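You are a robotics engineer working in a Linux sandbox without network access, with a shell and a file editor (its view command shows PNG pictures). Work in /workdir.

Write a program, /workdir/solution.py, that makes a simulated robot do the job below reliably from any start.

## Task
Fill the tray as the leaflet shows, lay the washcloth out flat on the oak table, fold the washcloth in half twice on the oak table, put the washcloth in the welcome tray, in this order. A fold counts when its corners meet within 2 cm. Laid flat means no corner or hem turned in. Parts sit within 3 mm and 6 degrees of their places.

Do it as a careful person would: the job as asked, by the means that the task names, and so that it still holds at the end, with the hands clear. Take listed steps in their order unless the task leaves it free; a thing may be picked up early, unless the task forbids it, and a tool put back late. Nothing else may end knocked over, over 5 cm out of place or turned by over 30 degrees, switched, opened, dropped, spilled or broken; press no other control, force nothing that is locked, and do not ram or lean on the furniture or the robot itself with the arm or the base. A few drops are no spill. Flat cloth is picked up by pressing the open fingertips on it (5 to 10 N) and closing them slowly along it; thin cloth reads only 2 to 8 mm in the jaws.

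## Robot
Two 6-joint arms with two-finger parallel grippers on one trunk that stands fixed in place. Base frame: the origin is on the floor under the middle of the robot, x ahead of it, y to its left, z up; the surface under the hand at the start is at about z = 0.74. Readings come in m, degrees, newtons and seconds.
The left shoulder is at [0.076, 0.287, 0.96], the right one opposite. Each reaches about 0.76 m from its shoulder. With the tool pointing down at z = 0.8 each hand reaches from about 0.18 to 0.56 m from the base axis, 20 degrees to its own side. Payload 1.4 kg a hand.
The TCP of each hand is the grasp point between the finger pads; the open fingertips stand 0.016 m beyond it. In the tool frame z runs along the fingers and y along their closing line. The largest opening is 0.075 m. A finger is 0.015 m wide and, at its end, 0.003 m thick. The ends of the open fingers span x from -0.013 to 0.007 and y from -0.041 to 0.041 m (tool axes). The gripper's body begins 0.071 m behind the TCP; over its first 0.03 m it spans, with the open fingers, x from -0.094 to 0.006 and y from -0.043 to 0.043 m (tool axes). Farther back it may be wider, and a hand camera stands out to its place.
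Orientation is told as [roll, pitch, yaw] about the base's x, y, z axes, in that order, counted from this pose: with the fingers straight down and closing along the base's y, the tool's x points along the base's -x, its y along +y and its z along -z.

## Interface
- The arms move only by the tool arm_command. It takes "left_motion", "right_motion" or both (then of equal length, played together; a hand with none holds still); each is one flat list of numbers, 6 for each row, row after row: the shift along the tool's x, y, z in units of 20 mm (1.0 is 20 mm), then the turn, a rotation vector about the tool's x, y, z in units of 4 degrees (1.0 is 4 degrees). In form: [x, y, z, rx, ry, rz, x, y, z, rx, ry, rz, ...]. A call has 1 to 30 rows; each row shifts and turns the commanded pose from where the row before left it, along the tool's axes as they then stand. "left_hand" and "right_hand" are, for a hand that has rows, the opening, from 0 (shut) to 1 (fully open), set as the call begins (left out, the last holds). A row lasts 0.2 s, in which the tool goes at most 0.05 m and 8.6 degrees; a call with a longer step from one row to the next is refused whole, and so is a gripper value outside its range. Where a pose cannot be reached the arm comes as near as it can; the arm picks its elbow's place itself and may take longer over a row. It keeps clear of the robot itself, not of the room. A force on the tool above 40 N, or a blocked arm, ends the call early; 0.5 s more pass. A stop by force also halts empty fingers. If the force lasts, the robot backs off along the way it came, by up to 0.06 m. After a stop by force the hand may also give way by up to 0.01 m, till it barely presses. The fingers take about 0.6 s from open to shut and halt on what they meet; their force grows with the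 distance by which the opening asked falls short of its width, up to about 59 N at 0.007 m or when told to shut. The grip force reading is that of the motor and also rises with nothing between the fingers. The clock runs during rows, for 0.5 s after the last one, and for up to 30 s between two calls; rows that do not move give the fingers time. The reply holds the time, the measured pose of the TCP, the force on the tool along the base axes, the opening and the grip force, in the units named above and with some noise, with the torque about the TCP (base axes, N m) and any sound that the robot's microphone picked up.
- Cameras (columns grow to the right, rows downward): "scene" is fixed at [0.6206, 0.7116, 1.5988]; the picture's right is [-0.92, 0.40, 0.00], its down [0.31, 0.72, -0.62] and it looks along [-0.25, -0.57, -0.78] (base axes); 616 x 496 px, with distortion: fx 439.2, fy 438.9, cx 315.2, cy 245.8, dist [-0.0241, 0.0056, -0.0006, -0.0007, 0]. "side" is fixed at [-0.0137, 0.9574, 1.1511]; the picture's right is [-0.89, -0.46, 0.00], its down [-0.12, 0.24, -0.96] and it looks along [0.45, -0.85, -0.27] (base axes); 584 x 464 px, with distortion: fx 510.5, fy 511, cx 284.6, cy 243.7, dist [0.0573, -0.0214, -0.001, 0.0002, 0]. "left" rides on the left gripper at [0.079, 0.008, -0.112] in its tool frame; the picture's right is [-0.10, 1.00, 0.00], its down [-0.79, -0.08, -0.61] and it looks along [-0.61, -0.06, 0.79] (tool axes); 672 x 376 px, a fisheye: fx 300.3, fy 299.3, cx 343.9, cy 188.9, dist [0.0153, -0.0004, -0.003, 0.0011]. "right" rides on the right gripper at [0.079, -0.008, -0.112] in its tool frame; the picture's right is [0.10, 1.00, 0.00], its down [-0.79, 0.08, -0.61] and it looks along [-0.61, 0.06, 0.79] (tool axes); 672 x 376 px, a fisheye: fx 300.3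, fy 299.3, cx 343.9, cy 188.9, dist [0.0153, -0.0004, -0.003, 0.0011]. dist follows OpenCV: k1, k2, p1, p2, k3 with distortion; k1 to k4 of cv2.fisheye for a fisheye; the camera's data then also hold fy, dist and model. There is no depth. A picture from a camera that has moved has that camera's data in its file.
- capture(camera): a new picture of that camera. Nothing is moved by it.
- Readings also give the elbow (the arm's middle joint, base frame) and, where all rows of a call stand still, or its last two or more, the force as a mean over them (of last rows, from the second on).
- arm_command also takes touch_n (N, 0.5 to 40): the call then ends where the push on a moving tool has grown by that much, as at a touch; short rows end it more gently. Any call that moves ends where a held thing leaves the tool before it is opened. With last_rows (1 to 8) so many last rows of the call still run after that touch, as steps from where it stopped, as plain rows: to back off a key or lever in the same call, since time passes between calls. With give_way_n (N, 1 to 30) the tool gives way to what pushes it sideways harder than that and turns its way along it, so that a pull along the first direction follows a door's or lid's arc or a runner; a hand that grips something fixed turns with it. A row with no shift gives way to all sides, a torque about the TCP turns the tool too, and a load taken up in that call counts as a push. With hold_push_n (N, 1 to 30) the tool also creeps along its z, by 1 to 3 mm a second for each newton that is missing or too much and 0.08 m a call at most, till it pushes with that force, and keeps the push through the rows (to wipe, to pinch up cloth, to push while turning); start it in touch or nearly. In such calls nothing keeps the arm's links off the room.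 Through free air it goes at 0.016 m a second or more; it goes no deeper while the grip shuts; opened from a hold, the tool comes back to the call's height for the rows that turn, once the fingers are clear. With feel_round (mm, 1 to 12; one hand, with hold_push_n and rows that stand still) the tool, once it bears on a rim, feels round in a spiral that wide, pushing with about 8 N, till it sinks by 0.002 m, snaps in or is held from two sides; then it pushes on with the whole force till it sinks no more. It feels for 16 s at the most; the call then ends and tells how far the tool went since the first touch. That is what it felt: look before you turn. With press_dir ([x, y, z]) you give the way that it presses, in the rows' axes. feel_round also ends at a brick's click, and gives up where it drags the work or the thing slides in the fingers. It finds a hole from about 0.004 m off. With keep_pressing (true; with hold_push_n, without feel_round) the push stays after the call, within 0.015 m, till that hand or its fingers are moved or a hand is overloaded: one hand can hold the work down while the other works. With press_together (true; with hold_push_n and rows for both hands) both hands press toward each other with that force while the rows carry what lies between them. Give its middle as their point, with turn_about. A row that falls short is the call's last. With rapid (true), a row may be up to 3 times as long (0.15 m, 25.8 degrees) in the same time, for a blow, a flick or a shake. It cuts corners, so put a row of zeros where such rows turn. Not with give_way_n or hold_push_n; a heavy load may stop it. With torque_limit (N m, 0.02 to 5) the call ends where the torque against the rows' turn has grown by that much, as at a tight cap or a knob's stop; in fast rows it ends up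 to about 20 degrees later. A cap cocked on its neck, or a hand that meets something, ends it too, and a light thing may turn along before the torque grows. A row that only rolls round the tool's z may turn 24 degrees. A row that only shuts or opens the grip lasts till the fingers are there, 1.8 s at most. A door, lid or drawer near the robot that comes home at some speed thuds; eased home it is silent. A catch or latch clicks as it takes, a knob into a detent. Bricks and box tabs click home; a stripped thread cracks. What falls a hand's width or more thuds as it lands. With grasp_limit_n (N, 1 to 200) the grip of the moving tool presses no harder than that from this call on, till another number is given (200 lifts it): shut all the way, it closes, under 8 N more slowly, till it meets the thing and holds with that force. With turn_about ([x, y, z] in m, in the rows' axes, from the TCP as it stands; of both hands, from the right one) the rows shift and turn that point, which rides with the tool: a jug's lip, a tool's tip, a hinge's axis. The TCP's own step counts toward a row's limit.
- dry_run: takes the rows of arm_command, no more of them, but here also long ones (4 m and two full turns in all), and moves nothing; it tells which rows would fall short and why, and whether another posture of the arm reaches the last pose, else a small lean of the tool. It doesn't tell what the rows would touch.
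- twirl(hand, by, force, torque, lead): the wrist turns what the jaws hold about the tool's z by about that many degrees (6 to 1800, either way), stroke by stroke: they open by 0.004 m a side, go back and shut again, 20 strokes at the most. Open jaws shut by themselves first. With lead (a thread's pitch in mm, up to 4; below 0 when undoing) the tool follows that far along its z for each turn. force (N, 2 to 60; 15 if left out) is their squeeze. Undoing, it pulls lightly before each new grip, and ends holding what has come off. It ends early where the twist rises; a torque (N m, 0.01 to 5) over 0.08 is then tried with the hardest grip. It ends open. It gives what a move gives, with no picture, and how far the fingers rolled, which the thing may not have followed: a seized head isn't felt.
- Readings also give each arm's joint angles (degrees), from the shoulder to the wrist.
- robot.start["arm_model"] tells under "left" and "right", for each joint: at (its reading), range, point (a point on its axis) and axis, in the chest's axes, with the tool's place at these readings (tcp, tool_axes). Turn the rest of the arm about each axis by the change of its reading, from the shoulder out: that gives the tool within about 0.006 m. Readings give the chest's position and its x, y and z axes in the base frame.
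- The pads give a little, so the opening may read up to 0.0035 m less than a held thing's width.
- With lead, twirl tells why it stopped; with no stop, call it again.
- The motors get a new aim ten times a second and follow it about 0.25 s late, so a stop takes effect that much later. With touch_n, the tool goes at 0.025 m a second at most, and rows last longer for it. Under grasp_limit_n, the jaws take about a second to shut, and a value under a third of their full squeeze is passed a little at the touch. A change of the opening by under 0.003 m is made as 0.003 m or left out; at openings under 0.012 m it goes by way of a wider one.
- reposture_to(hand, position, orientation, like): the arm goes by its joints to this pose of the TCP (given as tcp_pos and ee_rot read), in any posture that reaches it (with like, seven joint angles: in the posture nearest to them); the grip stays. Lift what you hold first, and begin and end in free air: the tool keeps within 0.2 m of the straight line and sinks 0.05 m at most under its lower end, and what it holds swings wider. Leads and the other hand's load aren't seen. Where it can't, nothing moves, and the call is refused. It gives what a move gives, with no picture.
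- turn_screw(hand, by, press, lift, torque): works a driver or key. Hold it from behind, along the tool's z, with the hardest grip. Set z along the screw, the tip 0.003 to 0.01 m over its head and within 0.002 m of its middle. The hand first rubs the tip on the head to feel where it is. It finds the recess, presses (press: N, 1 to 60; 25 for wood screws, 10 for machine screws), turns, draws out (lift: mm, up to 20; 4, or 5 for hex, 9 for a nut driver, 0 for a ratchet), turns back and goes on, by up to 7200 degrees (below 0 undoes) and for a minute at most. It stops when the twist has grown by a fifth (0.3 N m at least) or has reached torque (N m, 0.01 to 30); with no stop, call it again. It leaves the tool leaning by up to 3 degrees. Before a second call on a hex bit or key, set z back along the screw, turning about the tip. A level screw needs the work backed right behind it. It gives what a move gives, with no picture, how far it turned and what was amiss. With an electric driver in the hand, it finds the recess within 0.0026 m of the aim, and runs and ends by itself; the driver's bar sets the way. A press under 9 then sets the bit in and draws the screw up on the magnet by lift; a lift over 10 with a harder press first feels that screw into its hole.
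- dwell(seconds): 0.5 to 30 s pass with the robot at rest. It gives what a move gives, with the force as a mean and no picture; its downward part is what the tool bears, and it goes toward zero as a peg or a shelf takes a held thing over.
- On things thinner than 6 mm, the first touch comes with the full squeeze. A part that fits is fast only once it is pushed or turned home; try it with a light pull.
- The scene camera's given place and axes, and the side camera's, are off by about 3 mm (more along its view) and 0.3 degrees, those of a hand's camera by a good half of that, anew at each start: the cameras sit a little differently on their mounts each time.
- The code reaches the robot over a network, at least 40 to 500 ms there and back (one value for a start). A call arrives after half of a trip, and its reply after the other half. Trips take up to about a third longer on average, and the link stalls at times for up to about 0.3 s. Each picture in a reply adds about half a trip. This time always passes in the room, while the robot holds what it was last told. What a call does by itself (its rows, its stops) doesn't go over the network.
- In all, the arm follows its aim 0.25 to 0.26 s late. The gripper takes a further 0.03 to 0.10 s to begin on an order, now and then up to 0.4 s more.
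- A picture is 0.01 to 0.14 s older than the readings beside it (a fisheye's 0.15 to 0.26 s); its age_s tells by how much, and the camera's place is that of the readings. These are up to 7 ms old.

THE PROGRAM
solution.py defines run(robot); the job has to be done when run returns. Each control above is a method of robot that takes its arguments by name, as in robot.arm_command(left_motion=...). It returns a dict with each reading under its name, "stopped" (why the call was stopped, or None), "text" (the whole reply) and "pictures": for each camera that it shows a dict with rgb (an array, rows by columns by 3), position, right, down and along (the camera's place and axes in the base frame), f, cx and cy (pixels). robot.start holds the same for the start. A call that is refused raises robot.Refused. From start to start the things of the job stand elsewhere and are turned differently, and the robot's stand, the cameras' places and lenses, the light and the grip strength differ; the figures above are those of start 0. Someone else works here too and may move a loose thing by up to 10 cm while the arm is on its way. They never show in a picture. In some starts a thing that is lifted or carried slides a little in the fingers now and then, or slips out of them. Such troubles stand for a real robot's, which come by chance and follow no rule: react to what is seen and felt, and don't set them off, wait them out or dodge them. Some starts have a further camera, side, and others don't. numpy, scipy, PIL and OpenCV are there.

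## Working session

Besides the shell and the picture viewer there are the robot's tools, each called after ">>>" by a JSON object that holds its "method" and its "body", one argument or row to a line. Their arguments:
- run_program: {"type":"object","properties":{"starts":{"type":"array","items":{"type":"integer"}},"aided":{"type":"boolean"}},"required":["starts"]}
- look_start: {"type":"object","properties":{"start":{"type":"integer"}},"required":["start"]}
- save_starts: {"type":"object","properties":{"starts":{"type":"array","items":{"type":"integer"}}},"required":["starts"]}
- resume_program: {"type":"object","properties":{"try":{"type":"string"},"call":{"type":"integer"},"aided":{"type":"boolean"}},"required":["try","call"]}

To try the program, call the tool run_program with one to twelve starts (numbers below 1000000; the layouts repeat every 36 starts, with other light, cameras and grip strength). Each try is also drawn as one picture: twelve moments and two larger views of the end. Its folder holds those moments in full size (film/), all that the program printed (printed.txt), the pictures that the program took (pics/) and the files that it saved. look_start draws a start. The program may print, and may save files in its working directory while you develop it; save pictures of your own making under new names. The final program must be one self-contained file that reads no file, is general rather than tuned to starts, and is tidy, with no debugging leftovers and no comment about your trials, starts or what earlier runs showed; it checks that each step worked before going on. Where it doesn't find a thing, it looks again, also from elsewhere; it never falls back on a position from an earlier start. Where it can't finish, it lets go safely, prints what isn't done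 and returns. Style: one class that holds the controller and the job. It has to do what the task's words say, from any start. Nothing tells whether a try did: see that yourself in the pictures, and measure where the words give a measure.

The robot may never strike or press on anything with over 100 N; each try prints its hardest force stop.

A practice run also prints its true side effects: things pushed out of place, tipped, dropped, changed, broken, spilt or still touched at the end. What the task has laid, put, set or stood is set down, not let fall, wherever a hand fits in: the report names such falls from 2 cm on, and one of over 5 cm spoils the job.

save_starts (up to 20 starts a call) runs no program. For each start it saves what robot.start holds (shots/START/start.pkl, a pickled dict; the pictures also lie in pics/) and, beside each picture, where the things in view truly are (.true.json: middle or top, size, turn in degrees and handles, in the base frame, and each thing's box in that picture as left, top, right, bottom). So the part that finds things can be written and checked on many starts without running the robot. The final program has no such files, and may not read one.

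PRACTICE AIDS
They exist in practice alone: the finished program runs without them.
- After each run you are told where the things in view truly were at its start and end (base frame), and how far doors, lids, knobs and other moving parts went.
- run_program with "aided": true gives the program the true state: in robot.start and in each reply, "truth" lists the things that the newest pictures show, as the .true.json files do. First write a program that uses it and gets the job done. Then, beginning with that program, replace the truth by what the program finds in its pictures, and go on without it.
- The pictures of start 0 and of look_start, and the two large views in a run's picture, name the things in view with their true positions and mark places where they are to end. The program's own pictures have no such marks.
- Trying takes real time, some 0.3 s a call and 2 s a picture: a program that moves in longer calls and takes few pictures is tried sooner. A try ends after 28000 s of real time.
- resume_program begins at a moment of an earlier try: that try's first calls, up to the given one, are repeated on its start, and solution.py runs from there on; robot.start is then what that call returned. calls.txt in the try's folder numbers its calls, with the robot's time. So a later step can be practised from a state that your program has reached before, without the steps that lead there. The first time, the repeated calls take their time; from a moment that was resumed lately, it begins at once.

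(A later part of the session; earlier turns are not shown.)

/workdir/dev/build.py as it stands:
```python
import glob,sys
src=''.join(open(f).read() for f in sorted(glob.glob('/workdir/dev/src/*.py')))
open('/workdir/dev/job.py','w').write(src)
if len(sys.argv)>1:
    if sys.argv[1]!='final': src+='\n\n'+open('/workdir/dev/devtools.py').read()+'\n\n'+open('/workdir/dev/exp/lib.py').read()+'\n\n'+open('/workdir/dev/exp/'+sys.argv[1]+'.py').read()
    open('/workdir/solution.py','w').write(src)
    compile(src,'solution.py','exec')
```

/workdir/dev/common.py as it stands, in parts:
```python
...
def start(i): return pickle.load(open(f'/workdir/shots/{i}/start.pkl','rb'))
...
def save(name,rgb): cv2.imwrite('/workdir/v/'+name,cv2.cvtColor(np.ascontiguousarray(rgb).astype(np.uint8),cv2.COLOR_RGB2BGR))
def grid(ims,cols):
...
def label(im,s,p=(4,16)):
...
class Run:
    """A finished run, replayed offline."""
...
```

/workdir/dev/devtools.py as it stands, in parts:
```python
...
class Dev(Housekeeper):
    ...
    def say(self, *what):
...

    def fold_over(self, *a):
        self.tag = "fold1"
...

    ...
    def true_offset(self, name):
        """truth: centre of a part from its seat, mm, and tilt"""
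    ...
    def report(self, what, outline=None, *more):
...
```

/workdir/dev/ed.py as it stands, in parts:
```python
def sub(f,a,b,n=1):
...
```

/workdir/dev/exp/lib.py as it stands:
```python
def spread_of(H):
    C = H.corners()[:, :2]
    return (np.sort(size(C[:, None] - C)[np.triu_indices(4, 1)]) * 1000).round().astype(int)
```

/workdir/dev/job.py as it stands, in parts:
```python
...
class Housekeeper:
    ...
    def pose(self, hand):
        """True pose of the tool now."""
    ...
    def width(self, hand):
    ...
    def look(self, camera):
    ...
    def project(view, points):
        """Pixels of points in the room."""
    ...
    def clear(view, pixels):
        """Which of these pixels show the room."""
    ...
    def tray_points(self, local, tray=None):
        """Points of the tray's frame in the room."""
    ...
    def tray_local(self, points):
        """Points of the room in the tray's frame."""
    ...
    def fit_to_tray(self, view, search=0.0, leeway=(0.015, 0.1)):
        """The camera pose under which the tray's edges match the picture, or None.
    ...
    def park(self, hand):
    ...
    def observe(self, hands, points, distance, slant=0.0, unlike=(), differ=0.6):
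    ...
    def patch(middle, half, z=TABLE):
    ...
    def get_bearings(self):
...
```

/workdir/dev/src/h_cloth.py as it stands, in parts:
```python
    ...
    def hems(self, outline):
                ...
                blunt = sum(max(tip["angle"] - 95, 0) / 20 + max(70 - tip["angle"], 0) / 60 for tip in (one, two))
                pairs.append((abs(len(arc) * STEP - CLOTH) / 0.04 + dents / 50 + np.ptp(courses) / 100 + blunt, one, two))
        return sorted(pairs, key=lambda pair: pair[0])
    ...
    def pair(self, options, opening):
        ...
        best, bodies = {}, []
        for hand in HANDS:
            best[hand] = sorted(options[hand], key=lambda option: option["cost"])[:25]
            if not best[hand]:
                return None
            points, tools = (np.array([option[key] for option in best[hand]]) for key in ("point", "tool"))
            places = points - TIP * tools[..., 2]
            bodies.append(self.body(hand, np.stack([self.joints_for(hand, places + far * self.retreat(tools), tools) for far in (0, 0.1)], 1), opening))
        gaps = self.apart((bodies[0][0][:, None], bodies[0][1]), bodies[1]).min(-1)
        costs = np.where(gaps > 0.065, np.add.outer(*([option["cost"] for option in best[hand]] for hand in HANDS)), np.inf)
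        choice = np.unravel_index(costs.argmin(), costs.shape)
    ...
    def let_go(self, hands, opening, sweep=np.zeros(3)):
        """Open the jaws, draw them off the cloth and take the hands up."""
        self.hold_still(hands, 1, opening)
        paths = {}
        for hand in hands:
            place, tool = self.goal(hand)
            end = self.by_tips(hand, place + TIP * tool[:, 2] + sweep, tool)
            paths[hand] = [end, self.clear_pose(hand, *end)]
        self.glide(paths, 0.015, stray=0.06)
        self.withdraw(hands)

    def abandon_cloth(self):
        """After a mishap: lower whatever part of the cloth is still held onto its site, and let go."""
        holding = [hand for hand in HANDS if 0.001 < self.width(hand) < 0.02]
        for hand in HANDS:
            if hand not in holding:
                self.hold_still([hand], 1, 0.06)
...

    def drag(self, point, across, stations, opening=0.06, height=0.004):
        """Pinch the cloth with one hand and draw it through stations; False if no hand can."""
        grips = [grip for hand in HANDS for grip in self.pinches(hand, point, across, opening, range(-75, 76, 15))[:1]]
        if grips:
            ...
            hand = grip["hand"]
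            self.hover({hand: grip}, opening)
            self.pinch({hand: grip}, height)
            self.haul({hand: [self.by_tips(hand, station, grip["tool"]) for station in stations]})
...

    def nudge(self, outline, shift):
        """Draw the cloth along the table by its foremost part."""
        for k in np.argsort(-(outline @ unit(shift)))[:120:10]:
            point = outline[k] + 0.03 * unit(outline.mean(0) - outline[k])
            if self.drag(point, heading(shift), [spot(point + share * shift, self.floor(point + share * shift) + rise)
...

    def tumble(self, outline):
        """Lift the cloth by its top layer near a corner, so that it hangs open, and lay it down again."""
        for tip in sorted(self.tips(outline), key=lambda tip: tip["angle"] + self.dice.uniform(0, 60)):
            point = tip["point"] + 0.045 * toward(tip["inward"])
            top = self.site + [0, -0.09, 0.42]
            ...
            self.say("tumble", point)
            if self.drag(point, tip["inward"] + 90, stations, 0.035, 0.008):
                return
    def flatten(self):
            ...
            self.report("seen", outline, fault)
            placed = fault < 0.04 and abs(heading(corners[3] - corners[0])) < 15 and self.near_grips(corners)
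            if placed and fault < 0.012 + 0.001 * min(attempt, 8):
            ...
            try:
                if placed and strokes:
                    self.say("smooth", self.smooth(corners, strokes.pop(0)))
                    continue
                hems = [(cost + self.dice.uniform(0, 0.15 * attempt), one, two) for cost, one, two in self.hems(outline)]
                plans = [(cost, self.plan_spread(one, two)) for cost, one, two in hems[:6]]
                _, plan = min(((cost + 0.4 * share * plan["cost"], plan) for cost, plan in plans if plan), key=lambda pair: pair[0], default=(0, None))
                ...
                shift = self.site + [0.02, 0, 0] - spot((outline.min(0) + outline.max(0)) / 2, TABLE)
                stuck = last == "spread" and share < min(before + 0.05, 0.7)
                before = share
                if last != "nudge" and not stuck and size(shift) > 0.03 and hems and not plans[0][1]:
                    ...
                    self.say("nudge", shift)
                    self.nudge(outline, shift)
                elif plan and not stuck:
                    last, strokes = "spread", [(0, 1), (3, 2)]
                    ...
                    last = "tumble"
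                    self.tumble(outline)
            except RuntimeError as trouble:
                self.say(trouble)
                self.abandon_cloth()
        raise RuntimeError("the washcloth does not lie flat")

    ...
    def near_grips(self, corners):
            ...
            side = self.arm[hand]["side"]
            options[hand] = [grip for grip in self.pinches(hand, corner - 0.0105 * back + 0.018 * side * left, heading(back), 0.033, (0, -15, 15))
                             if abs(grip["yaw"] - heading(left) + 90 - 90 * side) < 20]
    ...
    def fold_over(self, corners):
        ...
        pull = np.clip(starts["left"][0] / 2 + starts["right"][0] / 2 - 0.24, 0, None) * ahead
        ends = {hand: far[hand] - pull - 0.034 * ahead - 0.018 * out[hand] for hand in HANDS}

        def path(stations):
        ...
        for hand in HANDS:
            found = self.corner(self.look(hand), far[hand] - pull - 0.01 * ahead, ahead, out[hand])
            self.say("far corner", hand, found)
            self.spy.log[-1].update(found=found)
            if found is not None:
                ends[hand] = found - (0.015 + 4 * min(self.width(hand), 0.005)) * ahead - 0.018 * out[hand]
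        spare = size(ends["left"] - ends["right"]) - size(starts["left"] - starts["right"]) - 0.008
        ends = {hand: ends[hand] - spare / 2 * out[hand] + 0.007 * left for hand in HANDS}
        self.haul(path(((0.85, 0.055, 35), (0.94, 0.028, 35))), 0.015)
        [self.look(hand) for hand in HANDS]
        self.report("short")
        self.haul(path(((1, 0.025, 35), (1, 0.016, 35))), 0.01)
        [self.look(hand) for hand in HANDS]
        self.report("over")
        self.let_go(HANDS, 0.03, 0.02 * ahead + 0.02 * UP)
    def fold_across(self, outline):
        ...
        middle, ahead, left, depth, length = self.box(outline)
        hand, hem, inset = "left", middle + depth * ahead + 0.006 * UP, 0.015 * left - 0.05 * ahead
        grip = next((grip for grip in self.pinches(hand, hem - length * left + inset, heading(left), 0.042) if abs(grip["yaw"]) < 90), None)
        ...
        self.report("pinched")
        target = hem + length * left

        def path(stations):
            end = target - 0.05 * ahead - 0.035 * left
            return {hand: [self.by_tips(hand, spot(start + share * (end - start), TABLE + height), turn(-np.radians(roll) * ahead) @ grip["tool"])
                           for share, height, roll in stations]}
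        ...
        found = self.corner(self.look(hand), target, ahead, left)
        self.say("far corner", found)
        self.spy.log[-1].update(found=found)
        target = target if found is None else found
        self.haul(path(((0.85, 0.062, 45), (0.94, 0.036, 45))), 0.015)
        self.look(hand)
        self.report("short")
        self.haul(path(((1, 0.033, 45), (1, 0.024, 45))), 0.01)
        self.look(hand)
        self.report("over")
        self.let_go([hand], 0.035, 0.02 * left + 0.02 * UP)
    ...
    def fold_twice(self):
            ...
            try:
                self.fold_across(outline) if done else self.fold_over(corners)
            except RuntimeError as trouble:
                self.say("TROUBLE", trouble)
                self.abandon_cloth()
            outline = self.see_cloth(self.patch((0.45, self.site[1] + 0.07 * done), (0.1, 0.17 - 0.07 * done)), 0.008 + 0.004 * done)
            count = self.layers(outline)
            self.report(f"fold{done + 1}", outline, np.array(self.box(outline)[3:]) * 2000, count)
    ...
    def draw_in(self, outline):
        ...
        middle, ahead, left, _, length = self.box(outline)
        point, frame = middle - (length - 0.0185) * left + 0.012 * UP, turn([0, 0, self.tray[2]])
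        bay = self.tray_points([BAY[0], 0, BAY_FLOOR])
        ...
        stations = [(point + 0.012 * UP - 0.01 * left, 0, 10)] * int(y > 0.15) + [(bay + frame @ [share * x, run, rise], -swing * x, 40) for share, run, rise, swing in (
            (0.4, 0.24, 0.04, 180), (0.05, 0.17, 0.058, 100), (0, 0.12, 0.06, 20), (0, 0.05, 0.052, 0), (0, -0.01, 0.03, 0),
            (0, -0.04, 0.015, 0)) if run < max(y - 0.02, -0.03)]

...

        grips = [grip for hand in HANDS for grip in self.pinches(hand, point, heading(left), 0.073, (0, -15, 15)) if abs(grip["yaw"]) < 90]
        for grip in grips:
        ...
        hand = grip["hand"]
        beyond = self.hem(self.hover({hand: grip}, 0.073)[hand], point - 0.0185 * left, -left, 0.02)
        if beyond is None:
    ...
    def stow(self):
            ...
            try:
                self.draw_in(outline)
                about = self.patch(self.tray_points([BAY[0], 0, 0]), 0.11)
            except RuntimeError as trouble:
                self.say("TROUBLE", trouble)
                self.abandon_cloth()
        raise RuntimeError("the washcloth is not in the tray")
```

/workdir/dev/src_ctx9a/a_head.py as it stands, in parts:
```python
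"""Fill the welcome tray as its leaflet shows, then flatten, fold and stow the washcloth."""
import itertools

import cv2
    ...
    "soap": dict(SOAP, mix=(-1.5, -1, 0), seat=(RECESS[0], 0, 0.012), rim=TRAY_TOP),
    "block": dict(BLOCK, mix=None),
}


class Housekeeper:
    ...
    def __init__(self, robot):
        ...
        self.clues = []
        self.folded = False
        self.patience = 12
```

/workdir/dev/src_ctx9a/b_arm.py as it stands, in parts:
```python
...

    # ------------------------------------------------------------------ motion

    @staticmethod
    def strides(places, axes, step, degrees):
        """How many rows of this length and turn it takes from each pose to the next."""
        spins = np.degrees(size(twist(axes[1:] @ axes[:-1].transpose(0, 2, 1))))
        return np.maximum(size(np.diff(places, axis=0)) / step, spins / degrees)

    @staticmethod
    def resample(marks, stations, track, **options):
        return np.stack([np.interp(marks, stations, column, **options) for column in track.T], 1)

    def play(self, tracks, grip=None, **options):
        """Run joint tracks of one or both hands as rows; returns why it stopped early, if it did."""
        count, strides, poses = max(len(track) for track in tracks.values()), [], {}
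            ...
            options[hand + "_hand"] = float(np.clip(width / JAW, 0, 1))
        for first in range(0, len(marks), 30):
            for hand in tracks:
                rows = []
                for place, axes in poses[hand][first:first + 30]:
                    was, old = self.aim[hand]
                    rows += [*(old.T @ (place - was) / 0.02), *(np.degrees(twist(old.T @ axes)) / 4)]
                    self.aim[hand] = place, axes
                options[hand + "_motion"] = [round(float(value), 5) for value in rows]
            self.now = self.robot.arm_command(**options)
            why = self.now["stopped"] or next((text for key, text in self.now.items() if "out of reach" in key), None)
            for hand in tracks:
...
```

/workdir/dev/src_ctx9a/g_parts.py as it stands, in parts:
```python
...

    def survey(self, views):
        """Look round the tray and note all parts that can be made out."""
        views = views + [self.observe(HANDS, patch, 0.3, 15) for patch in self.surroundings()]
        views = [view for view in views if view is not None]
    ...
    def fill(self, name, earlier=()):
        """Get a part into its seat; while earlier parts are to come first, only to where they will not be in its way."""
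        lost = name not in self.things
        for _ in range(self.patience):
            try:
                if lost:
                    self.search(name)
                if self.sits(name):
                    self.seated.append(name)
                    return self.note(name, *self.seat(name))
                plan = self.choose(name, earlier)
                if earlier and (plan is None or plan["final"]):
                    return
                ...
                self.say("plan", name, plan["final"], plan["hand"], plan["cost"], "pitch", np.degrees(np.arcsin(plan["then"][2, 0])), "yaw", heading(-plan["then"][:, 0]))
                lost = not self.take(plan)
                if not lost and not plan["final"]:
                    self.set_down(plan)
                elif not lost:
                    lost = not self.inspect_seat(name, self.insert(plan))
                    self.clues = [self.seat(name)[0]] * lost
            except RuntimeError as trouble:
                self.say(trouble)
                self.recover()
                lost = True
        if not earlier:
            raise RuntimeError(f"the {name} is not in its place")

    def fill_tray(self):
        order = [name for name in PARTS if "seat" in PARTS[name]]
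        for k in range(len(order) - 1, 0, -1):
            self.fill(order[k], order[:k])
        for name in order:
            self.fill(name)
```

```bash
cd /workdir/dev; cat ed.py; cp -r src src_ctx10a; cat > e1.py <<'E'
from ed import sub
f='src/h_cloth.py'
sub(f,'corner - 0.0105 * back + 0.018','corner - 0.014 * back + 0.018')
sub(f,'''        ends = {hand: far[hand] - pull - 0.034 * ahead - 0.018 * out[hand] for hand in HANDS}
''','''        far = {hand: far[hand] - pull for hand in HANDS}
        flaps = {hand: np.interp(self.width(hand), (0.0023, 0.0033, 0.005), (0.02, 0.03, 0.035)) * ahead + 0.018 * out[hand] for hand in HANDS}
        ends = {hand: far[hand] - flaps[hand] for hand in HANDS}
''')
sub(f,'''            found = self.corner(self.look(hand), far[hand] - pull - 0.01 * ahead, ahead, out[hand])
            self.say("far corner", hand, found)
            self.spy.log[-1].update(found=found)
            if found is not None:
                ends[hand] = found - (0.015 + 4 * min(self.width(hand), 0.005)) * ahead - 0.018 * out[hand]
''','''            found = self.corner(self.look(hand), far[hand] - 0.01 * ahead, ahead, out[hand])
            self.spy.log[-1].update(found=found)
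            if found is not None:
                far[hand], ends[hand] = found, found - flaps[hand]
''')
sub(f,'''        [self.look(hand) for hand in HANDS]
        self.report("short")
        self.haul(path(((1, 0.025, 35), (1, 0.016, 35))), 0.01)
        [self.look(hand) for hand in HANDS]
''','''        for hand in HANDS:
            view, point = self.look(hand), spot(far[hand] - 0.008 * out[hand], TABLE + 0.004)
            beyond = self.hem(view, point, ahead, 0.025), self.hem(view, point - CLOTH / 2 * ahead - 0.012 * out[hand] + 0.005 * UP, -ahead)
            self.say("bottom layer", hand, beyond)
            if None not in beyond:
                ends[hand] = ends[hand] + np.clip(sum(beyond) / 2, -0.008, 0.008) * ahead
        self.report("short")
        self.haul(path(((1, 0.025, 35), (1, 0.016, 35))), 0.01)
''')
sub(f,'0.015 * left - 0.05 * ahead','0.021 * left - 0.05 * ahead')
sub(f,'''        target = hem + length * left

        def path(stations):
            end = target - 0.05 * ahead - 0.035 * left
''','''        if self.width(hand) < 0.004:
            raise RuntimeError("the fingers have not caught both layers of the washcloth")
        target, flap = hem + (length - 0.012) * left + 0.01 * UP, np.interp(self.width(hand), (0.004, 0.007), (0.018, 0.028))

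        def path(stations):
            end = target - 0.041 * ahead - flap * left
''')
sub(f,'''        self.say("far corner", found)
''','')
sub(f,'''        self.haul(path(((0.85, 0.062, 45), (0.94, 0.036, 45))), 0.015)
        self.look(hand)
        self.report("short")
        self.haul(path(((1, 0.033, 45), (1, 0.024, 45))), 0.01)
        self.look(hand)
''','''        self.haul(path(((0.85, 0.062, 45), (0.94, 0.036, 45))), 0.015)
        self.haul(path(((1, 0.033, 45), (1, 0.024, 45))), 0.01)
''')
sub(f,'middle - (length - 0.0185) * left','middle - (length - 0.04) * left')
sub(f,'''            (0.4, 0.24, 0.04, 180), (0.05, 0.17, 0.058, 100), (0, 0.12, 0.06, 20), (0, 0.05, 0.052, 0), (0, -0.01, 0.03, 0),
            (0, -0.04, 0.015, 0)) if run < max(y - 0.02, -0.03)]''','''            (0.4, 0.24, 0.045, 180), (0.05, 0.19, 0.065, 100), (0, 0.13, 0.065, 20), (0, 0.05, 0.055, 0), (0, 0.01, 0.035, 0),
            (0, -0.02, 0.015, 0)) if run < max(y - 0.02, -0.01)]''')
sub(f,'heading(left), 0.073, (0, -15, 15))','heading(left), 0.064, (0, -15, 15))')
sub(f,'self.hover({hand: grip}, 0.073)[hand], point - 0.0185 * left','self.hover({hand: grip}, 0.064)[hand], point - 0.04 * left')
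# flatten recovery
sub(f,'''        """Lift the cloth by its top layer near a corner, so that it hangs open, and lay it down again."""
        for tip in sorted(self.tips(outline), key=lambda tip: tip["angle"] + self.dice.uniform(0, 60)):
            point = tip["point"] + 0.045 * toward(tip["inward"])''','''        """Lift the cloth by its rightmost corner, so that it hangs open, and lay it down with its lowest corner on the right."""
        for tip in sorted(self.tips(outline), key=lambda tip: tip["point"][1] + self.dice.uniform(0, 0.05)):
            point = tip["point"] + 0.022 * toward(tip["inward"])''')
sub(f,'stations, 0.035, 0.008):','stations, 0.002):')
sub(f,'def drag(self, point, across, stations, opening=0.06, height=0.004):','def drag(self, point, across, stations, height=0.004):')
sub(f,'self.pinches(hand, point, across, opening, range(-75, 76, 15))[:1]]','self.pinches(hand, point, across, 0.06, range(-75, 76, 15))[:1]]')
sub(f,'''            self.hover({hand: grip}, opening)
            self.pinch({hand: grip}, height)''','''            self.hover({hand: grip}, 0.06)
            self.pinch({hand: grip}, height)''')
sub(f,'''        """Open the jaws, draw them off the cloth and take the hands up."""
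''','''        """Open the jaws, draw them off the cloth and take the hands up; notes where they leave a corner that is doubled."""
        self.doubled = [self.pose(hand)[0] for hand in hands if self.width(hand) > 0.0062]
''')
sub(f,'''            placed = fault < 0.04 and''','''            placed = fault < 0.06 and''')
sub(f,'''                hems = [(cost + self.dice.uniform(0, 0.15 * attempt), one, two) for cost, one, two in self.hems(outline)]
''','''                hems = [(cost + self.dice.uniform(0, 0.15 * attempt), one, two) for cost, one, two in self.hems(outline)]
''')
sub(f,'''                pairs.append((abs(len(arc) * STEP - CLOTH) / 0.04 + dents / 50 + np.ptp(courses) / 100 + blunt, one, two))''','''                doubled = sum(size((tip["point"] - point)[:2]) < 0.05 for tip in (one, two) for point in self.doubled)
                pairs.append((abs(len(arc) * STEP - CLOTH) / 0.04 + dents / 50 + np.ptp(courses) / 100 + blunt + 1.5 * doubled, one, two))''')
sub(f,'''                stuck = last == "spread" and share < min(before + 0.05, 0.7)
''','''                stuck = share < min(before + 0.05, 0.7) if last == "spread" else last == "tumble" and self.doubled
''')
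sub('src/a_head.py','''        self.folded = False
''','''        self.folded = False
        self.doubled = []
''')
E
python3 e1.py; python3 build.py; ls ../shots/6/pics; python3 - <<'E'
from common import *
s=start(6)
save('a.png',grid([cv2.resize(s['pictures'][c]['rgb'],None,fx=1.2,fy=1.2) for c in ('scene','left')],2))
E
```

```text
def sub(f,a,b,n=1):
    f='/workdir/dev/'+f; s=open(f).read(); assert s.count(a)>=1,(f,a[:60]); assert n==0 or s.count(a)==n,(f,a[:60],s.count(a)); open(f,'w').write(s.replace(a,b))
000_left.json
000_left.png
000_left.true.json
000_right.json
000_right.png
000_right.true.json
000_scene.json
000_scene.png
000_scene.true.json
000_side.json
000_side.png
000_side.true.json
```

View /workdir/v/a.png

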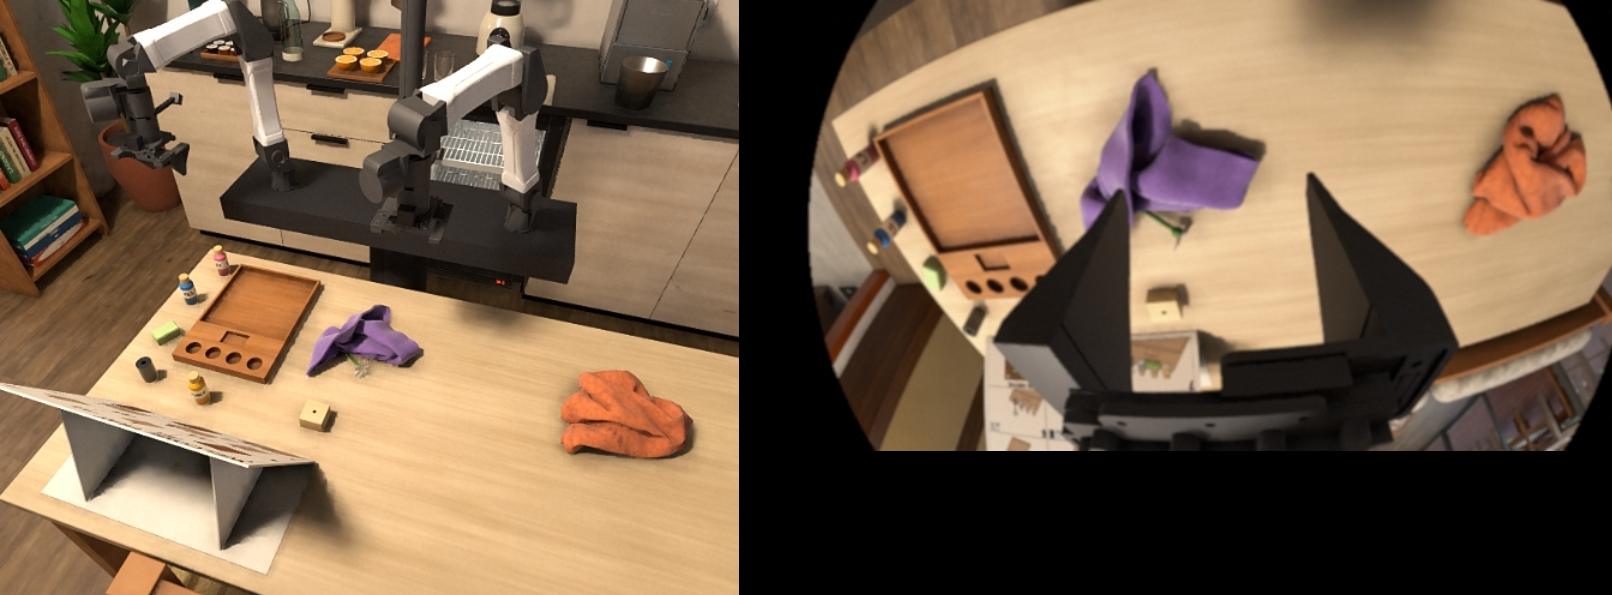

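```bash
cd /workdir/runs; ls | grep -E '^02[01]' | tr '\n' ' '; grep -v -E 'track|load|miss|true' 021_start6/notes.txt | tail -22 | cut -c1-160; cat 021_start6/printed.txt | tail -5
```

```text
020_start0 021_start1 021_start10 021_start12 021_start14 021_start17 021_start19 021_start2 021_start28 021_start30 021_start32 021_start34 021_start6 [144 t=315] plan blue flask True right 0.4677 pitch -24.98 yaw 0.5507
[160 t=332] insert blue flask 0 at [ -1.4483   0.5641 -11.0934] 0.7938 0.8504
[162 t=335] left 0.001719
[167 t=339] plan vase True right 0.7728 pitch -29.93 yaw 4.425
[190 t=366] insert vase 0 at [  1.1028  -0.1861 -10.6709] 0.2204 0.3477
[191 t=368] left -0.0004225
[196 t=372] plan flower False right 2.324 pitch -25 yaw 97.76
[199 t=382] search flower
[261 t=589] inspect flower 0 [0. 0. 0.] 0
[261 t=589] the flower is not to be seen
[261 t=589] search flower
[266 t=603] plan flower True right 1.275 pitch -40 yaw 50.36
[269 t=612] search flower
[287 t=659] plan flower False right 2.371 pitch -25 yaw 95.05
[289 t=667] search flower
[294 t=680] plan flower False right 2.836 pitch -25 yaw 96.22
[297 t=692] GAVE UP the flower is not in its place
[297 t=692] plan soap True right 0.8248 pitch -25.02 yaw 0.3914
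[314 t=712] insert soap 0 at [-1.1905 -0.682  -4.0688] 0.3759 0.9998
[326 t=726] insert soap 1 at [-1.5968  1.3387 -4.2691] 0.2733 0.9833
[339 t=738] insert soap 2 at [-1.1546  1.5794 -5.3013] 0.5463 0.9966
[341 t=740] left 0.003335
seated 5 yell [1 1 0 0] pink [0 1 0 0] blue [1 1 0 0] vase [-1  0  0  0] flow [-72 328 -40  75] soap [ 0 -1  0  0]
cpu 155.2 t 748.4 calls 348
```

```bash
cd /workdir/dev; cat > src/i_job.py <<'E'

    # ------------------------------------------------------------------ the job

    def see_block(self):
        """The flower block as it now stands; None if it is nowhere to be seen."""
        if "block" in self.things:
            view = self.observe(HANDS, self.patch(self.middle("block"), 0.05), 0.25, 20)
            if view and self.track(view, "block"):
                return self.things["block"]
        with contextlib.suppress(RuntimeError):
            self.search("block")
        return self.things.get("block")

    def move_block(self, places, axes):
        """See to it that the flower block stands on one of these spots, turned as given."""
        for _ in range(self.patience // 2):
            block = self.see_block()
            if block is None:
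                break
            turned = min((block["axes"] @ turn(k * np.pi / 2 * UP) for k in range(4)), key=lambda option: size(twist(option @ axes.T)))
            self.note("block", block["place"], turned)
            self.say("block", (block["place"] - places[size(places - block["place"]).argmin()]) * 1000, np.degrees(twist(turned @ axes.T)[2]))
            if size(places - block["place"]).min() < 0.025 and size(twist(turned @ axes.T)) < np.radians(15):
                return
            plan = self.plan("block", [(place, axes, 0) for place in places])
            if plan is None:
                break
            with self.attempt(self.recover):
                if self.take(plan):
                    self.set_down(plan)
        raise RuntimeError("the flower block is not where it should be")

    def clear_site(self):
        """Note where the flower block stands, and set it aside if the cloth needs its place."""
        self.block = self.see_block()
        if self.block:
            x, y, _ = self.block["place"] - self.site
            if x < CLOTH / 2 + 0.033 and abs(y) < CLOTH / 2 + 0.06:
                self.move_block(self.tray_points([[0.21, 0.04, 0], [0.21, -0.04, 0], [0.1, -0.165, 0], [0, -0.165, 0]]), self.block["axes"])

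    def tidy_up(self):
        """Put the flower block back, see that the tray is still filled, and take the hands away."""
        if self.block:
            self.move_block(self.block["place"][None], self.block["axes"])
        self.check_tray()
        for hand in HANDS:
            self.park(hand)

    def work(self):
        """Do the steps in their order; after one that fails, let go and tell what is left."""
        steps = [("filling the tray", self.fill_tray), ("making room for the washcloth", self.clear_site),
                 ("flattening and folding the washcloth", self.fold_twice), ("putting it in the tray", self.stow), ("tidying up", self.tidy_up)]
        for k, (_, step) in enumerate(steps):
            try:
                step()
            except RuntimeError as trouble:
                with contextlib.suppress(RuntimeError):
                    self.recover() if self.load or k < 2 else self.abandon_cloth()
                print(f"Stopped, as {trouble}. Not done:", ", ".join(name for name, _ in steps[k:]))
                return
        print("The tray is filled and holds the folded washcloth.")


def run(robot):
    Housekeeper(robot).work()
E
cat > e2.py <<'E'
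from ed import sub
sub('src/a_head.py','import itertools\n','import contextlib\nimport itertools\n')
sub('src/a_head.py','''        self.folded = False
''','''        self.edge = self.site = self.block = None
        self.folded = False
''')
sub('src/b_arm.py','''        for first in range(0, len(marks), 30):
            for hand in tracks:
                rows = []
''','''        for first in range(0, len(marks), 30):
            aim = dict(self.aim)
            for hand in tracks:
                rows = []
''')
sub('src/b_arm.py','''                    was, old = self.aim[hand]
''','''                    was, old = aim[hand]
''')
sub('src/b_arm.py','''                    self.aim[hand] = place, axes
''','''                    aim[hand] = place, axes
''')
sub('src/b_arm.py','''            self.now = self.robot.arm_command(**options)
''','''            try:
                self.now, self.aim = self.robot.arm_command(**options), aim
            except self.robot.Refused as refusal:
                raise RuntimeError(f"a move was refused: {refusal}") from refusal
''')
sub('src/b_arm.py','''    # ------------------------------------------------------------------ motion

''','''    # ------------------------------------------------------------------ motion

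    @contextlib.contextmanager
    def attempt(self, remedy):
        """A piece of work after whose failure the remedy is applied, so that it can be tried again."""
        try:
            yield
        except RuntimeError as trouble:
            self.say("TROUBLE", trouble)
            for _ in range(2):
                with contextlib.suppress(RuntimeError):
                    return remedy()

''')
f='src/g_parts.py'
sub(f,'''    def survey(self, views):
        """Look round the tray and note all parts that can be made out."""
        views = views + [self''','''    def survey(self):
        """Get the bearings, look round the tray and note all parts that can be made out."""
        views = self.get_bearings()
        self.find_site(views)
        views += [self''')
sub(f,'''        lost = name not in self.things
        for _ in range(self.patience):
            try:
                if lost:
                    self.search(name)
''','''        sure = name in self.things
        for attempt in range(self.patience):
            with self.attempt(self.recover):
                if not sure:
                    if attempt:
                        self.uncover(name)
                    self.search(name)
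''')
sub(f,'''                lost = not self.take(plan)
                if not lost and not plan["final"]:
                    self.set_down(plan)
                elif not lost:
                    lost = not self.inspect_seat(name, self.insert(plan))
                    self.clues = [self.seat(name)[0]] * lost
            except RuntimeError as trouble:
                self.say(trouble)
                self.recover()
                lost = True
''','''                if not self.take(plan):
                    continue
                if plan["final"]:
                    sure = self.inspect_seat(name, self.insert(plan))
                    self.clues = [self.seat(name)[0]] * (not sure)
                else:
                    self.set_down(plan)
                    sure = True
''')
sub(f,'''                plan = self.choose(name, earlier)
''','''                plan, sure = self.choose(name, earlier), False
''')
sub(f,'''    def fill_tray(self):
        order = [name for name in PARTS if "seat" in PARTS[name]]
        for k in range(len(order) - 1, 0, -1):
            self.fill(order[k], order[:k])
        for name in order:
            self.fill(name)
''','''    def check_tray(self):
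        """See that the parts sit in the tray, and seat again those that do not; the flower tells for the vase too."""
        self.refind_tray()
        view = self.observe(HANDS, self.patch(self.tray_points([0.1, 0, 0]), (0.04, 0.09), TABLE + 0.05), 0.25, 35)
        view = view and (self.fit_to_tray(view, 1) or view)
        for name in ORDER:
            if name != "vase":
                self.seated.remove(name)
                self.inspect_seat(name, view)
                self.fill(name)

    def fill_tray(self):
        """Seat all parts in the leaflet's order, having first fetched those that would be hard to take later."""
        self.survey()
        for k in range(len(ORDER) - 1, 0, -1):
            self.fill(ORDER[k], ORDER[:k])
        for name in ORDER:
            self.fill(name)
''')
sub('src/a_head.py','''    "block": dict(BLOCK, mix=None),
}
''','''    "block": dict(BLOCK, mix=None),
}
ORDER = [name for name, part in PARTS.items() if "seat" in part]
''')
f='src/h_cloth.py'
sub(f,'''    def nudge(self, outline, shift):
        """Draw the cloth along the table by its foremost part."""
        for k in np.argsort(-(outline @ unit(shift)))[:120:10]:
''','''    def nudge(self, outline, shift, ranks):
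        """Draw the cloth along the table by a part of its outline that ranks first."""
        for k in np.argsort(ranks)[:120:10]:
''')
sub(f,'self.nudge(outline, shift)\n','self.nudge(outline, shift, -outline @ shift)\n')
sub(f,'''    def tumble(self, outline):''','''    def uncover(self, name):
        """Draw the cloth off a part that was last seen at its edge, or aside if a part is nowhere to be seen."""
        if self.clues or name in self.things and self.tray_local(self.middle(name))[1] < TRAY_HALF[1]:
            return
        outline = self.see_cloth(self.patch(self.site, 0.17))
        if name in self.things:
            gaps = size(outline[:, None, :2] - np.array(self.things[name]["posts"])[:, :2]).min(1)
            self.say("uncover", name, gaps.min())
            if gaps.min() < 0.012:
                self.nudge(outline, 0.07 * unit(spot(outline.mean(0) - self.middle(name), 0)), abs(gaps - 0.035))
        else:
            shift = spot(self.site + [0, 0.06 * np.sign(self.site[1] - outline[:, 1].mean()), 0] - outline.mean(0), 0)
            self.say("uncover", name, shift)
            self.nudge(outline, shift, -outline @ shift)

    def tumble(self, outline):''')
sub(f,'''            try:
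                if placed and strokes:''','''            with self.attempt(self.abandon_cloth):
                if placed and strokes:''')
sub(f,'''                    self.tumble(outline)
            except RuntimeError as trouble:
                self.say(trouble)
                self.abandon_cloth()
''','''                    self.tumble(outline)
''')
sub(f,'''            try:
                self.fold_across(outline) if done else self.fold_over(corners)
            except RuntimeError as trouble:
                self.say("TROUBLE", trouble)
                self.abandon_cloth()
''','''            with self.attempt(self.abandon_cloth):
                self.fold_across(outline) if done else self.fold_over(corners)
''')
sub(f,'''            try:
                self.draw_in(outline)
                about = self.patch(self.tray_points([BAY[0], 0, 0]), 0.11)
            except RuntimeError as trouble:
                self.say("TROUBLE", trouble)
                self.abandon_cloth()
''','''            with self.attempt(self.abandon_cloth):
                self.draw_in(outline)
                about = self.patch(self.tray_points([BAY[0], 0, 0]), 0.11)
''')
sub(f,'''        paths = {}
        for hand in hands:
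            place, tool = self.goal(hand)
            end = self.by_tips(hand, place + TIP * tool[:, 2] + sweep, tool)
            paths[hand] = [end, self.clear_pose(hand, *end)]
        self.glide(paths, 0.015, stray=0.06)
''','''        with contextlib.suppress(RuntimeError):
            ends = {hand: self.by_tips(hand, place + TIP * tool[:, 2] + sweep, tool) for hand, (place, tool) in zip(hands, map(self.goal, hands))}
            self.glide({hand: [end, self.clear_pose(hand, *end)] for hand, end in ends.items()}, 0.015, stray=0.06)
''')
sub(f,'''        holding = [hand for hand in HANDS if 0.001 < self.width(hand) < 0.02]
        for hand in HANDS:
            if hand not in holding:''','''        holding = [hand for hand in HANDS if 0.001 < self.width(hand) < 0.02]
        for hand in HANDS:
            if hand not in holding:''')
E
python3 e2.py; grep -n "def fill(" -A34 src/g_parts.py; grep -n "def recover" -A22 src/g_parts.py | head -5
```

```text
522:    def fill(self, name, earlier=()):
523-        """Get a part into its seat; while earlier parts are to come first, only to where they will not be in its way."""
524-        sure = name in self.things
525-        for attempt in range(self.patience):
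526-            with self.attempt(self.recover):
527-                if not sure:
528-                    if attempt:
529-                        self.uncover(name)
530-                    self.search(name)
531-                if self.sits(name):
532-                    self.seated.append(name)
533-                    return self.note(name, *self.seat(name))
534-                plan, sure = self.choose(name, earlier), False
535-                if earlier and (plan is None or plan["final"]):
536-                    return
537-                if plan is None:
538-                    self.say("no plan", name)
539-                    break
540-                self.say("plan", name, plan["final"], plan["hand"], plan["cost"], "pitch", np.degrees(np.arcsin(plan["then"][2, 0])), "yaw", heading(-plan["then"][:, 0]))
541-                if not self.take(plan):
542-                    continue
543-                if plan["final"]:
544-                    sure = self.inspect_seat(name, self.insert(plan))
545-                    self.clues = [self.seat(name)[0]] * (not sure)
546-                else:
547-                    self.set_down(plan)
548-                    sure = True
549-        if not earlier:
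550-            raise RuntimeError(f"the {name} is not in its place")
551-
552-    def check_tray(self):
553-        """See that the parts sit in the tray, and seat again those that do not; the flower tells for the vase too."""
554-        self.refind_tray()
555-        view = self.observe(HANDS, self.patch(self.tray_points([0.1, 0, 0]), (0.04, 0.09), TABLE + 0.05), 0.25, 35)
556-        view = view and (self.fit_to_tray(view, 1) or view)
492:    def recover(self):
493-        """After a mishap: put back whatever is still held, and take the hands clear of the table."""
494-        if self.load:
495-            hand, origin = self.load["hand"], self.load["origin"]
496-            self.clues = [self.pose(hand)[0], origin["place"]]
```

```bash
cd /workdir/dev; cat > e3.py <<'E'
from ed import sub
sub('devtools.py','''    def fold_over(self, *a):''','''    def survey(self):
        self.tag = "survey"
        super().survey()
        self.say("missing", [n for n in PARTS if n not in self.things])

    def stow(self):
        print("folded", spread_of(self)[-1], "t", round(self.now["t"]), end=" ")
        self.tag = "stow"
        super().stow()
        print("stowed", spread_of(self)[-1], end=" ")

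    def clear_site(self):
        self.look("scene")
        print("parts", *[self.true_offset(n).astype(int) for n in ORDER], "t", round(self.now["t"]), end=" ")
        self.tag = "clear"
        return super().clear_site()

    def tidy_up(self):
        self.tag = "tidy"
        return super().tidy_up()

    def fold_over(self, *a):''')
E
python3 e3.py; cat > exp/all.py <<'E'
def experiment(H):
    H.patience = 8
    H.work()
E
cat > exp/blk.py <<'E'
def experiment(H):
    H.patience = 8
    H.survey()
    if "flower" in H.things:
        H.uncover("flower")
        H.search("flower")
        del H.things["flower"]
        H.search("flower")
    H.clear_site()
    print("aside", H.things["block"]["place"], H.block["place"])
    H.move_block(H.block["place"][None], H.block["axes"])
E
sed -i '/del H.things/,+1d' exp/blk.py; python3 build.py blk; python3 -m pyflakes job.py 2>/dev/null | head
```

```text
(no output)
```

>>> {"method": "run_program", "body": {
  "starts": [6,21,32],
  "aided": true
}}

```text
start 6: the program ran to its end; ended at 148 s after 64 calls; force stops 0; side effects: none; picture: runs/041_start6/film.png
truly, at the start (base frame, m): monoi flask middle [0.647, -0.222, 0.779], turned -163.0 degrees; lotion flask middle [0.302, -0.368, 0.779], turned -32.0 degrees; bath salts flask middle [0.414, -0.389, 0.779], turned -121.0 degrees; guest soap middle [0.527, -0.38, 0.752], turned 150.0 degrees; bud vase middle [0.632, -0.35, 0.764], turned 82.0 degrees; tiare flower middle [0.48, 0.033, 0.751], turned 137.0 degrees; washcloth middle [0.425, 0.037, 0.763], its own corners [[0.402, 0.12, 0.743], [0.451, 0.034, 0.743], [0.541, -0.047, 0.752], [0.307, 0.057, 0.75]], 24% lying open; oak table top [0.575, 0.325, 0.74], turned -90.0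 degrees; welcome tray top [0.383, -0.225, 0.746], turned -90.0 degrees; flower block middle [0.625, 0.005, 0.754], turned -90.0 degrees; welcome tray middle [0.43, -0.225, 0.751], turned -90.0 degrees
truly, at the end (base frame, m): monoi flask middle [0.647, -0.222, 0.779], turned -163.0 degrees; lotion flask middle [0.302, -0.368, 0.779], turned -32.0 degrees; bath salts flask middle [0.414, -0.389, 0.779], turned -121.0 degrees; guest soap middle [0.527, -0.38, 0.752], turned 150.0 degrees; bud vase middle [0.632, -0.35, 0.764], turned 82.0 degrees; tiare flower middle [0.48, 0.04, 0.751], turned 110.0 degrees; washcloth middle [0.373, 0.044, 0.759], its own corners [[0.406, 0.126, 0.743], [0.392, 0.031, 0.743], [0.458, -0.043, 0.751], [0.281, 0.103, 0.743]], 27% lying open; oak table top [0.575, 0.325, 0.74], turned -90.0 degrees; welcome tray top [0.383, -0.225, 0.746], turned -90.0 degrees; flower block middle [0.625, 0.005, 0.754], turned -90.0 degrees; leaflet middle [0.801, -0.174, 0.873], turned -90.0 degrees; welcome tray middle [0.43, -0.225, 0.751], turned -90.0 degrees
parts [ 95 -67  -6   0] [-250 -166   -6    0] [-138 -140   -6    0] [ 80 -55  -6   0] [-72 335 -40  75] [  22 -155  -12    0] t 122 aside [0.62583225 0.00922485 0.74074493] [0.62583225 0.00922485 0.74074493]
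cpu 29 MB 259 t 147.7 calls 64

start 21: the program ran to its end; ended at 153 s after 70 calls; force stops 0; side effects: none; picture: runs/041_start21/film.png
truly, at the start (base frame, m): monoi flask middle [0.354, -0.338, 0.779], turned 60.0 degrees; lotion flask middle [0.236, -0.332, 0.779], turned 129.0 degrees; bath salts flask middle [0.299, -0.319, 0.779], turned -20.0 degrees; guest soap middle [0.505, -0.346, 0.752], turned 2.0 degrees; bud vase middle [0.59, -0.09, 0.764], turned -80.0 degrees; tiare flower middle [0.507, 0.144, 0.751], turned 0.0 degrees; washcloth middle [0.374, 0.174, 0.761], its own corners [[0.387, 0.26, 0.743], [0.393, 0.159, 0.742], [0.442, 0.064, 0.744], [0.297, 0.241, 0.756]], 25% lying open; oak table top [0.525, 0.375, 0.74], turned -90.0 degrees; welcome tray top [0.333, -0.175, 0.746], turned -90.0 degrees; flower block middle [0.468, 0.135, 0.754], turned -72.0 degrees; welcome tray middle [0.38, -0.175, 0.751], turned -90.0 degrees
truly, at the end (base frame, m): monoi flask middle [0.354, -0.338, 0.779], turned 60.0 degrees; lotion flask middle [0.236, -0.332, 0.779], turned 129.0 degrees; bath salts flask middle [0.299, -0.319, 0.779], turned -20.0 degrees; guest soap middle [0.505, -0.346, 0.752], turned 2.0 degrees; bud vase middle [0.59, -0.09, 0.764], turned -80.0 degrees; tiare flower middle [0.507, 0.144, 0.751], turned 0.0 degrees; washcloth middle [0.374, 0.174, 0.761], its own corners [[0.387, 0.26, 0.743], [0.393, 0.159, 0.742], [0.442, 0.064, 0.744], [0.297, 0.241, 0.756]], 25% lying open; oak table top [0.525, 0.375, 0.74], turned -90.0 degrees; welcome tray top [0.333, -0.175, 0.746], turned -90.0 degrees; flower block middle [0.468, 0.135, 0.754], turned -72.0 degrees; orange t-shirt middle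 [0.412, 0.599, 0.766], its own corners (two of the hem, then the upper outer ends) [[0.43, 0.591, 0.741], [0.396, 0.65, 0.741], [0.374, 0.686, 0.745], [0.479, 0.526, 0.741]], the middle of its top edge [0.412, 0.714, 0.741], 24% lying open; welcome tray middle [0.38, -0.175, 0.751], turned -90.0 degrees; leaflet middle [0.756, -0.079, 0.873], turned -90.0 degrees
parts [-148 -233   -6    0] [-266 -180   -6    0] [-203 -120   -6    0] [ 88 155  -6   0] [  5 389 -40  75] [  50 -171  -12    0] t 117 Traceback (most recent call last):
  File "solution.py", line 2543, in run
  File "solution.py", line 2561, in experiment
  File "solution.py", line 2438, in clear_site
  File "solution.py", line 2311, in clear_site
  File "solution.py", line 2303, in move_block
RuntimeError: the flower block is not where it should be
cpu 31 MB 258 t 152.6 calls 70

start 32: the program ran to its end; ended at 282 s after 85 calls; force stops 0; side effects: none; picture: runs/041_start32/film.png
truly, at the start (base frame, m): monoi flask middle [0.414, -0.347, 0.779], turned 40.0 degrees; lotion flask middle [0.2, -0.336, 0.779], turned -127.0 degrees; bath salts flask middle [0.348, -0.35, 0.779], turned 54.0 degrees; guest soap middle [0.577, -0.036, 0.752], turned 165.0 degrees; bud vase middle [0.486, 0.176, 0.764], turned -127.0 degrees; tiare flower middle [0.491, 0.056, 0.774], turned 167.0 degrees; washcloth middle [0.307, 0.091, 0.76], its own corners [[0.305, 0.192, 0.743], [0.339, 0.096, 0.742], [0.381, -0.038, 0.771], [0.195, 0.128, 0.743]], 34% lying open; oak table top [0.525, 0.375, 0.74], turned -90.0 degrees; welcome tray top [0.333, -0.175, 0.746], turned -90.0 degrees; welcome tray middle [0.38, -0.175, 0.751], turned -90.0 degrees; flower block middle [0.518, 0.054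, 0.754], turned -74.0 degrees; leaflet middle [0.73, -0.158, 0.873], turned -90.0 degrees
truly, at the end (base frame, m): monoi flask middle [0.414, -0.347, 0.779], turned 40.0 degrees; lotion flask middle [0.2, -0.336, 0.779], turned -127.0 degrees; bath salts flask middle [0.348, -0.35, 0.779], turned 54.0 degrees; guest soap middle [0.577, -0.036, 0.752], turned 165.0 degrees; bud vase middle [0.486, 0.176, 0.764], turned -127.0 degrees; tiare flower middle [0.491, 0.056, 0.774], turned 167.0 degrees; washcloth middle [0.307, 0.091, 0.76], its own corners [[0.305, 0.192, 0.743], [0.339, 0.096, 0.742], [0.381, -0.038, 0.771], [0.195, 0.128, 0.743]], 34% lying open; oak table top [0.525, 0.375, 0.74], turned -90.0 degrees; welcome tray top [0.333, -0.175, 0.746], turned -90.0 degrees; welcome tray middle [0.38, -0.175, 0.751], turned -90.0 degrees; leaflet middle [0.73, -0.158, 0.873], turned -90.0 degrees; orange t-shirt middle [0.412, 0.599, 0.766], its own corners (two of the hem, then the upper outer ends) [[0.43, 0.591, 0.741], [0.396, 0.65, 0.741], [0.374, 0.686, 0.745], [0.478, 0.526, 0.741]], the middle of its top edge [0.412, 0.714, 0.741], 24% lying open; flower block middle [0.518, 0.054, 0.754], turned -74.0 degrees
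Traceback (most recent call last):
  File "solution.py", line 2543, in run
  File "solution.py", line 2560, in experiment
  File "solution.py", line 2468, in search
  File "solution.py", line 1188, in search
RuntimeError: the flower is not to be seen
cpu 69 MB 257 t 281.0 calls 85
```

```bash
cd /workdir/runs; for s in 6 21 32; do echo == $s; tail -8 041_start$s/notes.txt | cut -c1-170; done; grep -E "flower|missing" 021_start32/notes.txt | head -12 | cut -c1-150; cd ../dev; python3 - <<'E'
from common import *
ims=[]
for r,c in (('041_start21',(0.47,0.135)),('041_start32',(0.5,0.055))):
    R=Run(r); H=R.H
    vs=[(np.linalg.norm(v['place']-[*c,.76]),v) for v in R.views(lambda e:e['camera']!='scene' and e['n']>24) if H.clear(v,H.project(v,np.array([[*c,.76]])))[0]]
    for d,v in sorted(vs,key=lambda p:p[0])[:4]:
        u,w=H.project(v,np.array([*c,.76])).astype(int)
        im=np.pad(v['rgb'],((90,90),(90,90),(0,0)))[w:w+180,u:u+180]
        ims.append(label(cv2.resize(im,None,fx=2,fy=2,interpolation=cv2.INTER_CUBIC),v['n']))
save('a.png',grid(ims,4))
E
```

```text
== 6
[37 t=70] missing ['block']
[42 t=94] uncover flower 0.000255
[48 t=109] pinched [3.8]
[51 t=114] search flower
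[56 t=122] search block
[64 t=148]   track block True [ 5.3 -5.8  0. ] err [ 4.8 -5.3  0.7]
[64 t=148] block [ 5.3239 -5.8031  0.    ] 0.6178
== 21
[60 t=136] block [-121.1047  270.631    -0.3893] 6.883
[62 t=140]   track block False [0. 0. 0.] err [ 0.5  0.4 -0.4]
[64 t=143]   track block True [ 2.5 -1.4  0. ] err [ 3.  -0.9 -0.4]
[64 t=143] block [-118.6096  269.2567   -0.3893] -5.691
[66 t=147]   track block False [0. 0. 0.] err [ 3.  -0.9 -0.4]
[68 t=150]   track block True [1. 2. 0.] err [ 4.   1.1 -0.4]
[68 t=150] block [-117.6373  271.2846   -0.3893] -0.1318
[70 t=153]   track block False [0. 0. 0.] err [ 4.   1.1 -0.4]
== 32
[37 t=94] missing []
[42 t=125] uncover flower 0.1306
[42 t=125] search flower
[85 t=281] inspect flower 0 [-0.1484  0.7985 -0.3942] 0.8649
[37 t=94] missing []
[174 t=320] plan flower True right 0.7139 pitch -25.12 yaw 48.14
[177 t=328]   track flower True [1.9 3.  0. ] err [ 1.6 -1.3 -0.4]
[179 t=329]   track flower True [0.  0.4 0. ] err [ 1.6 -0.9 -0.4]
[182 t=335]   track flower True [0.7 1.1 0. ] err [ 2.1 -0.6 -0.4]
[198 t=361] insert flower 0 at [ 3.8473  3.0293 -1.2322] 1.452 0.8653
[210 t=377] insert flower 1 at [ 0.8449  0.2896 -9.4407] 0.4177 0.9147
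[220 t=396] inspect flower 0.6351 [-0.0924  1.0798 -0.1151] 0.658
```

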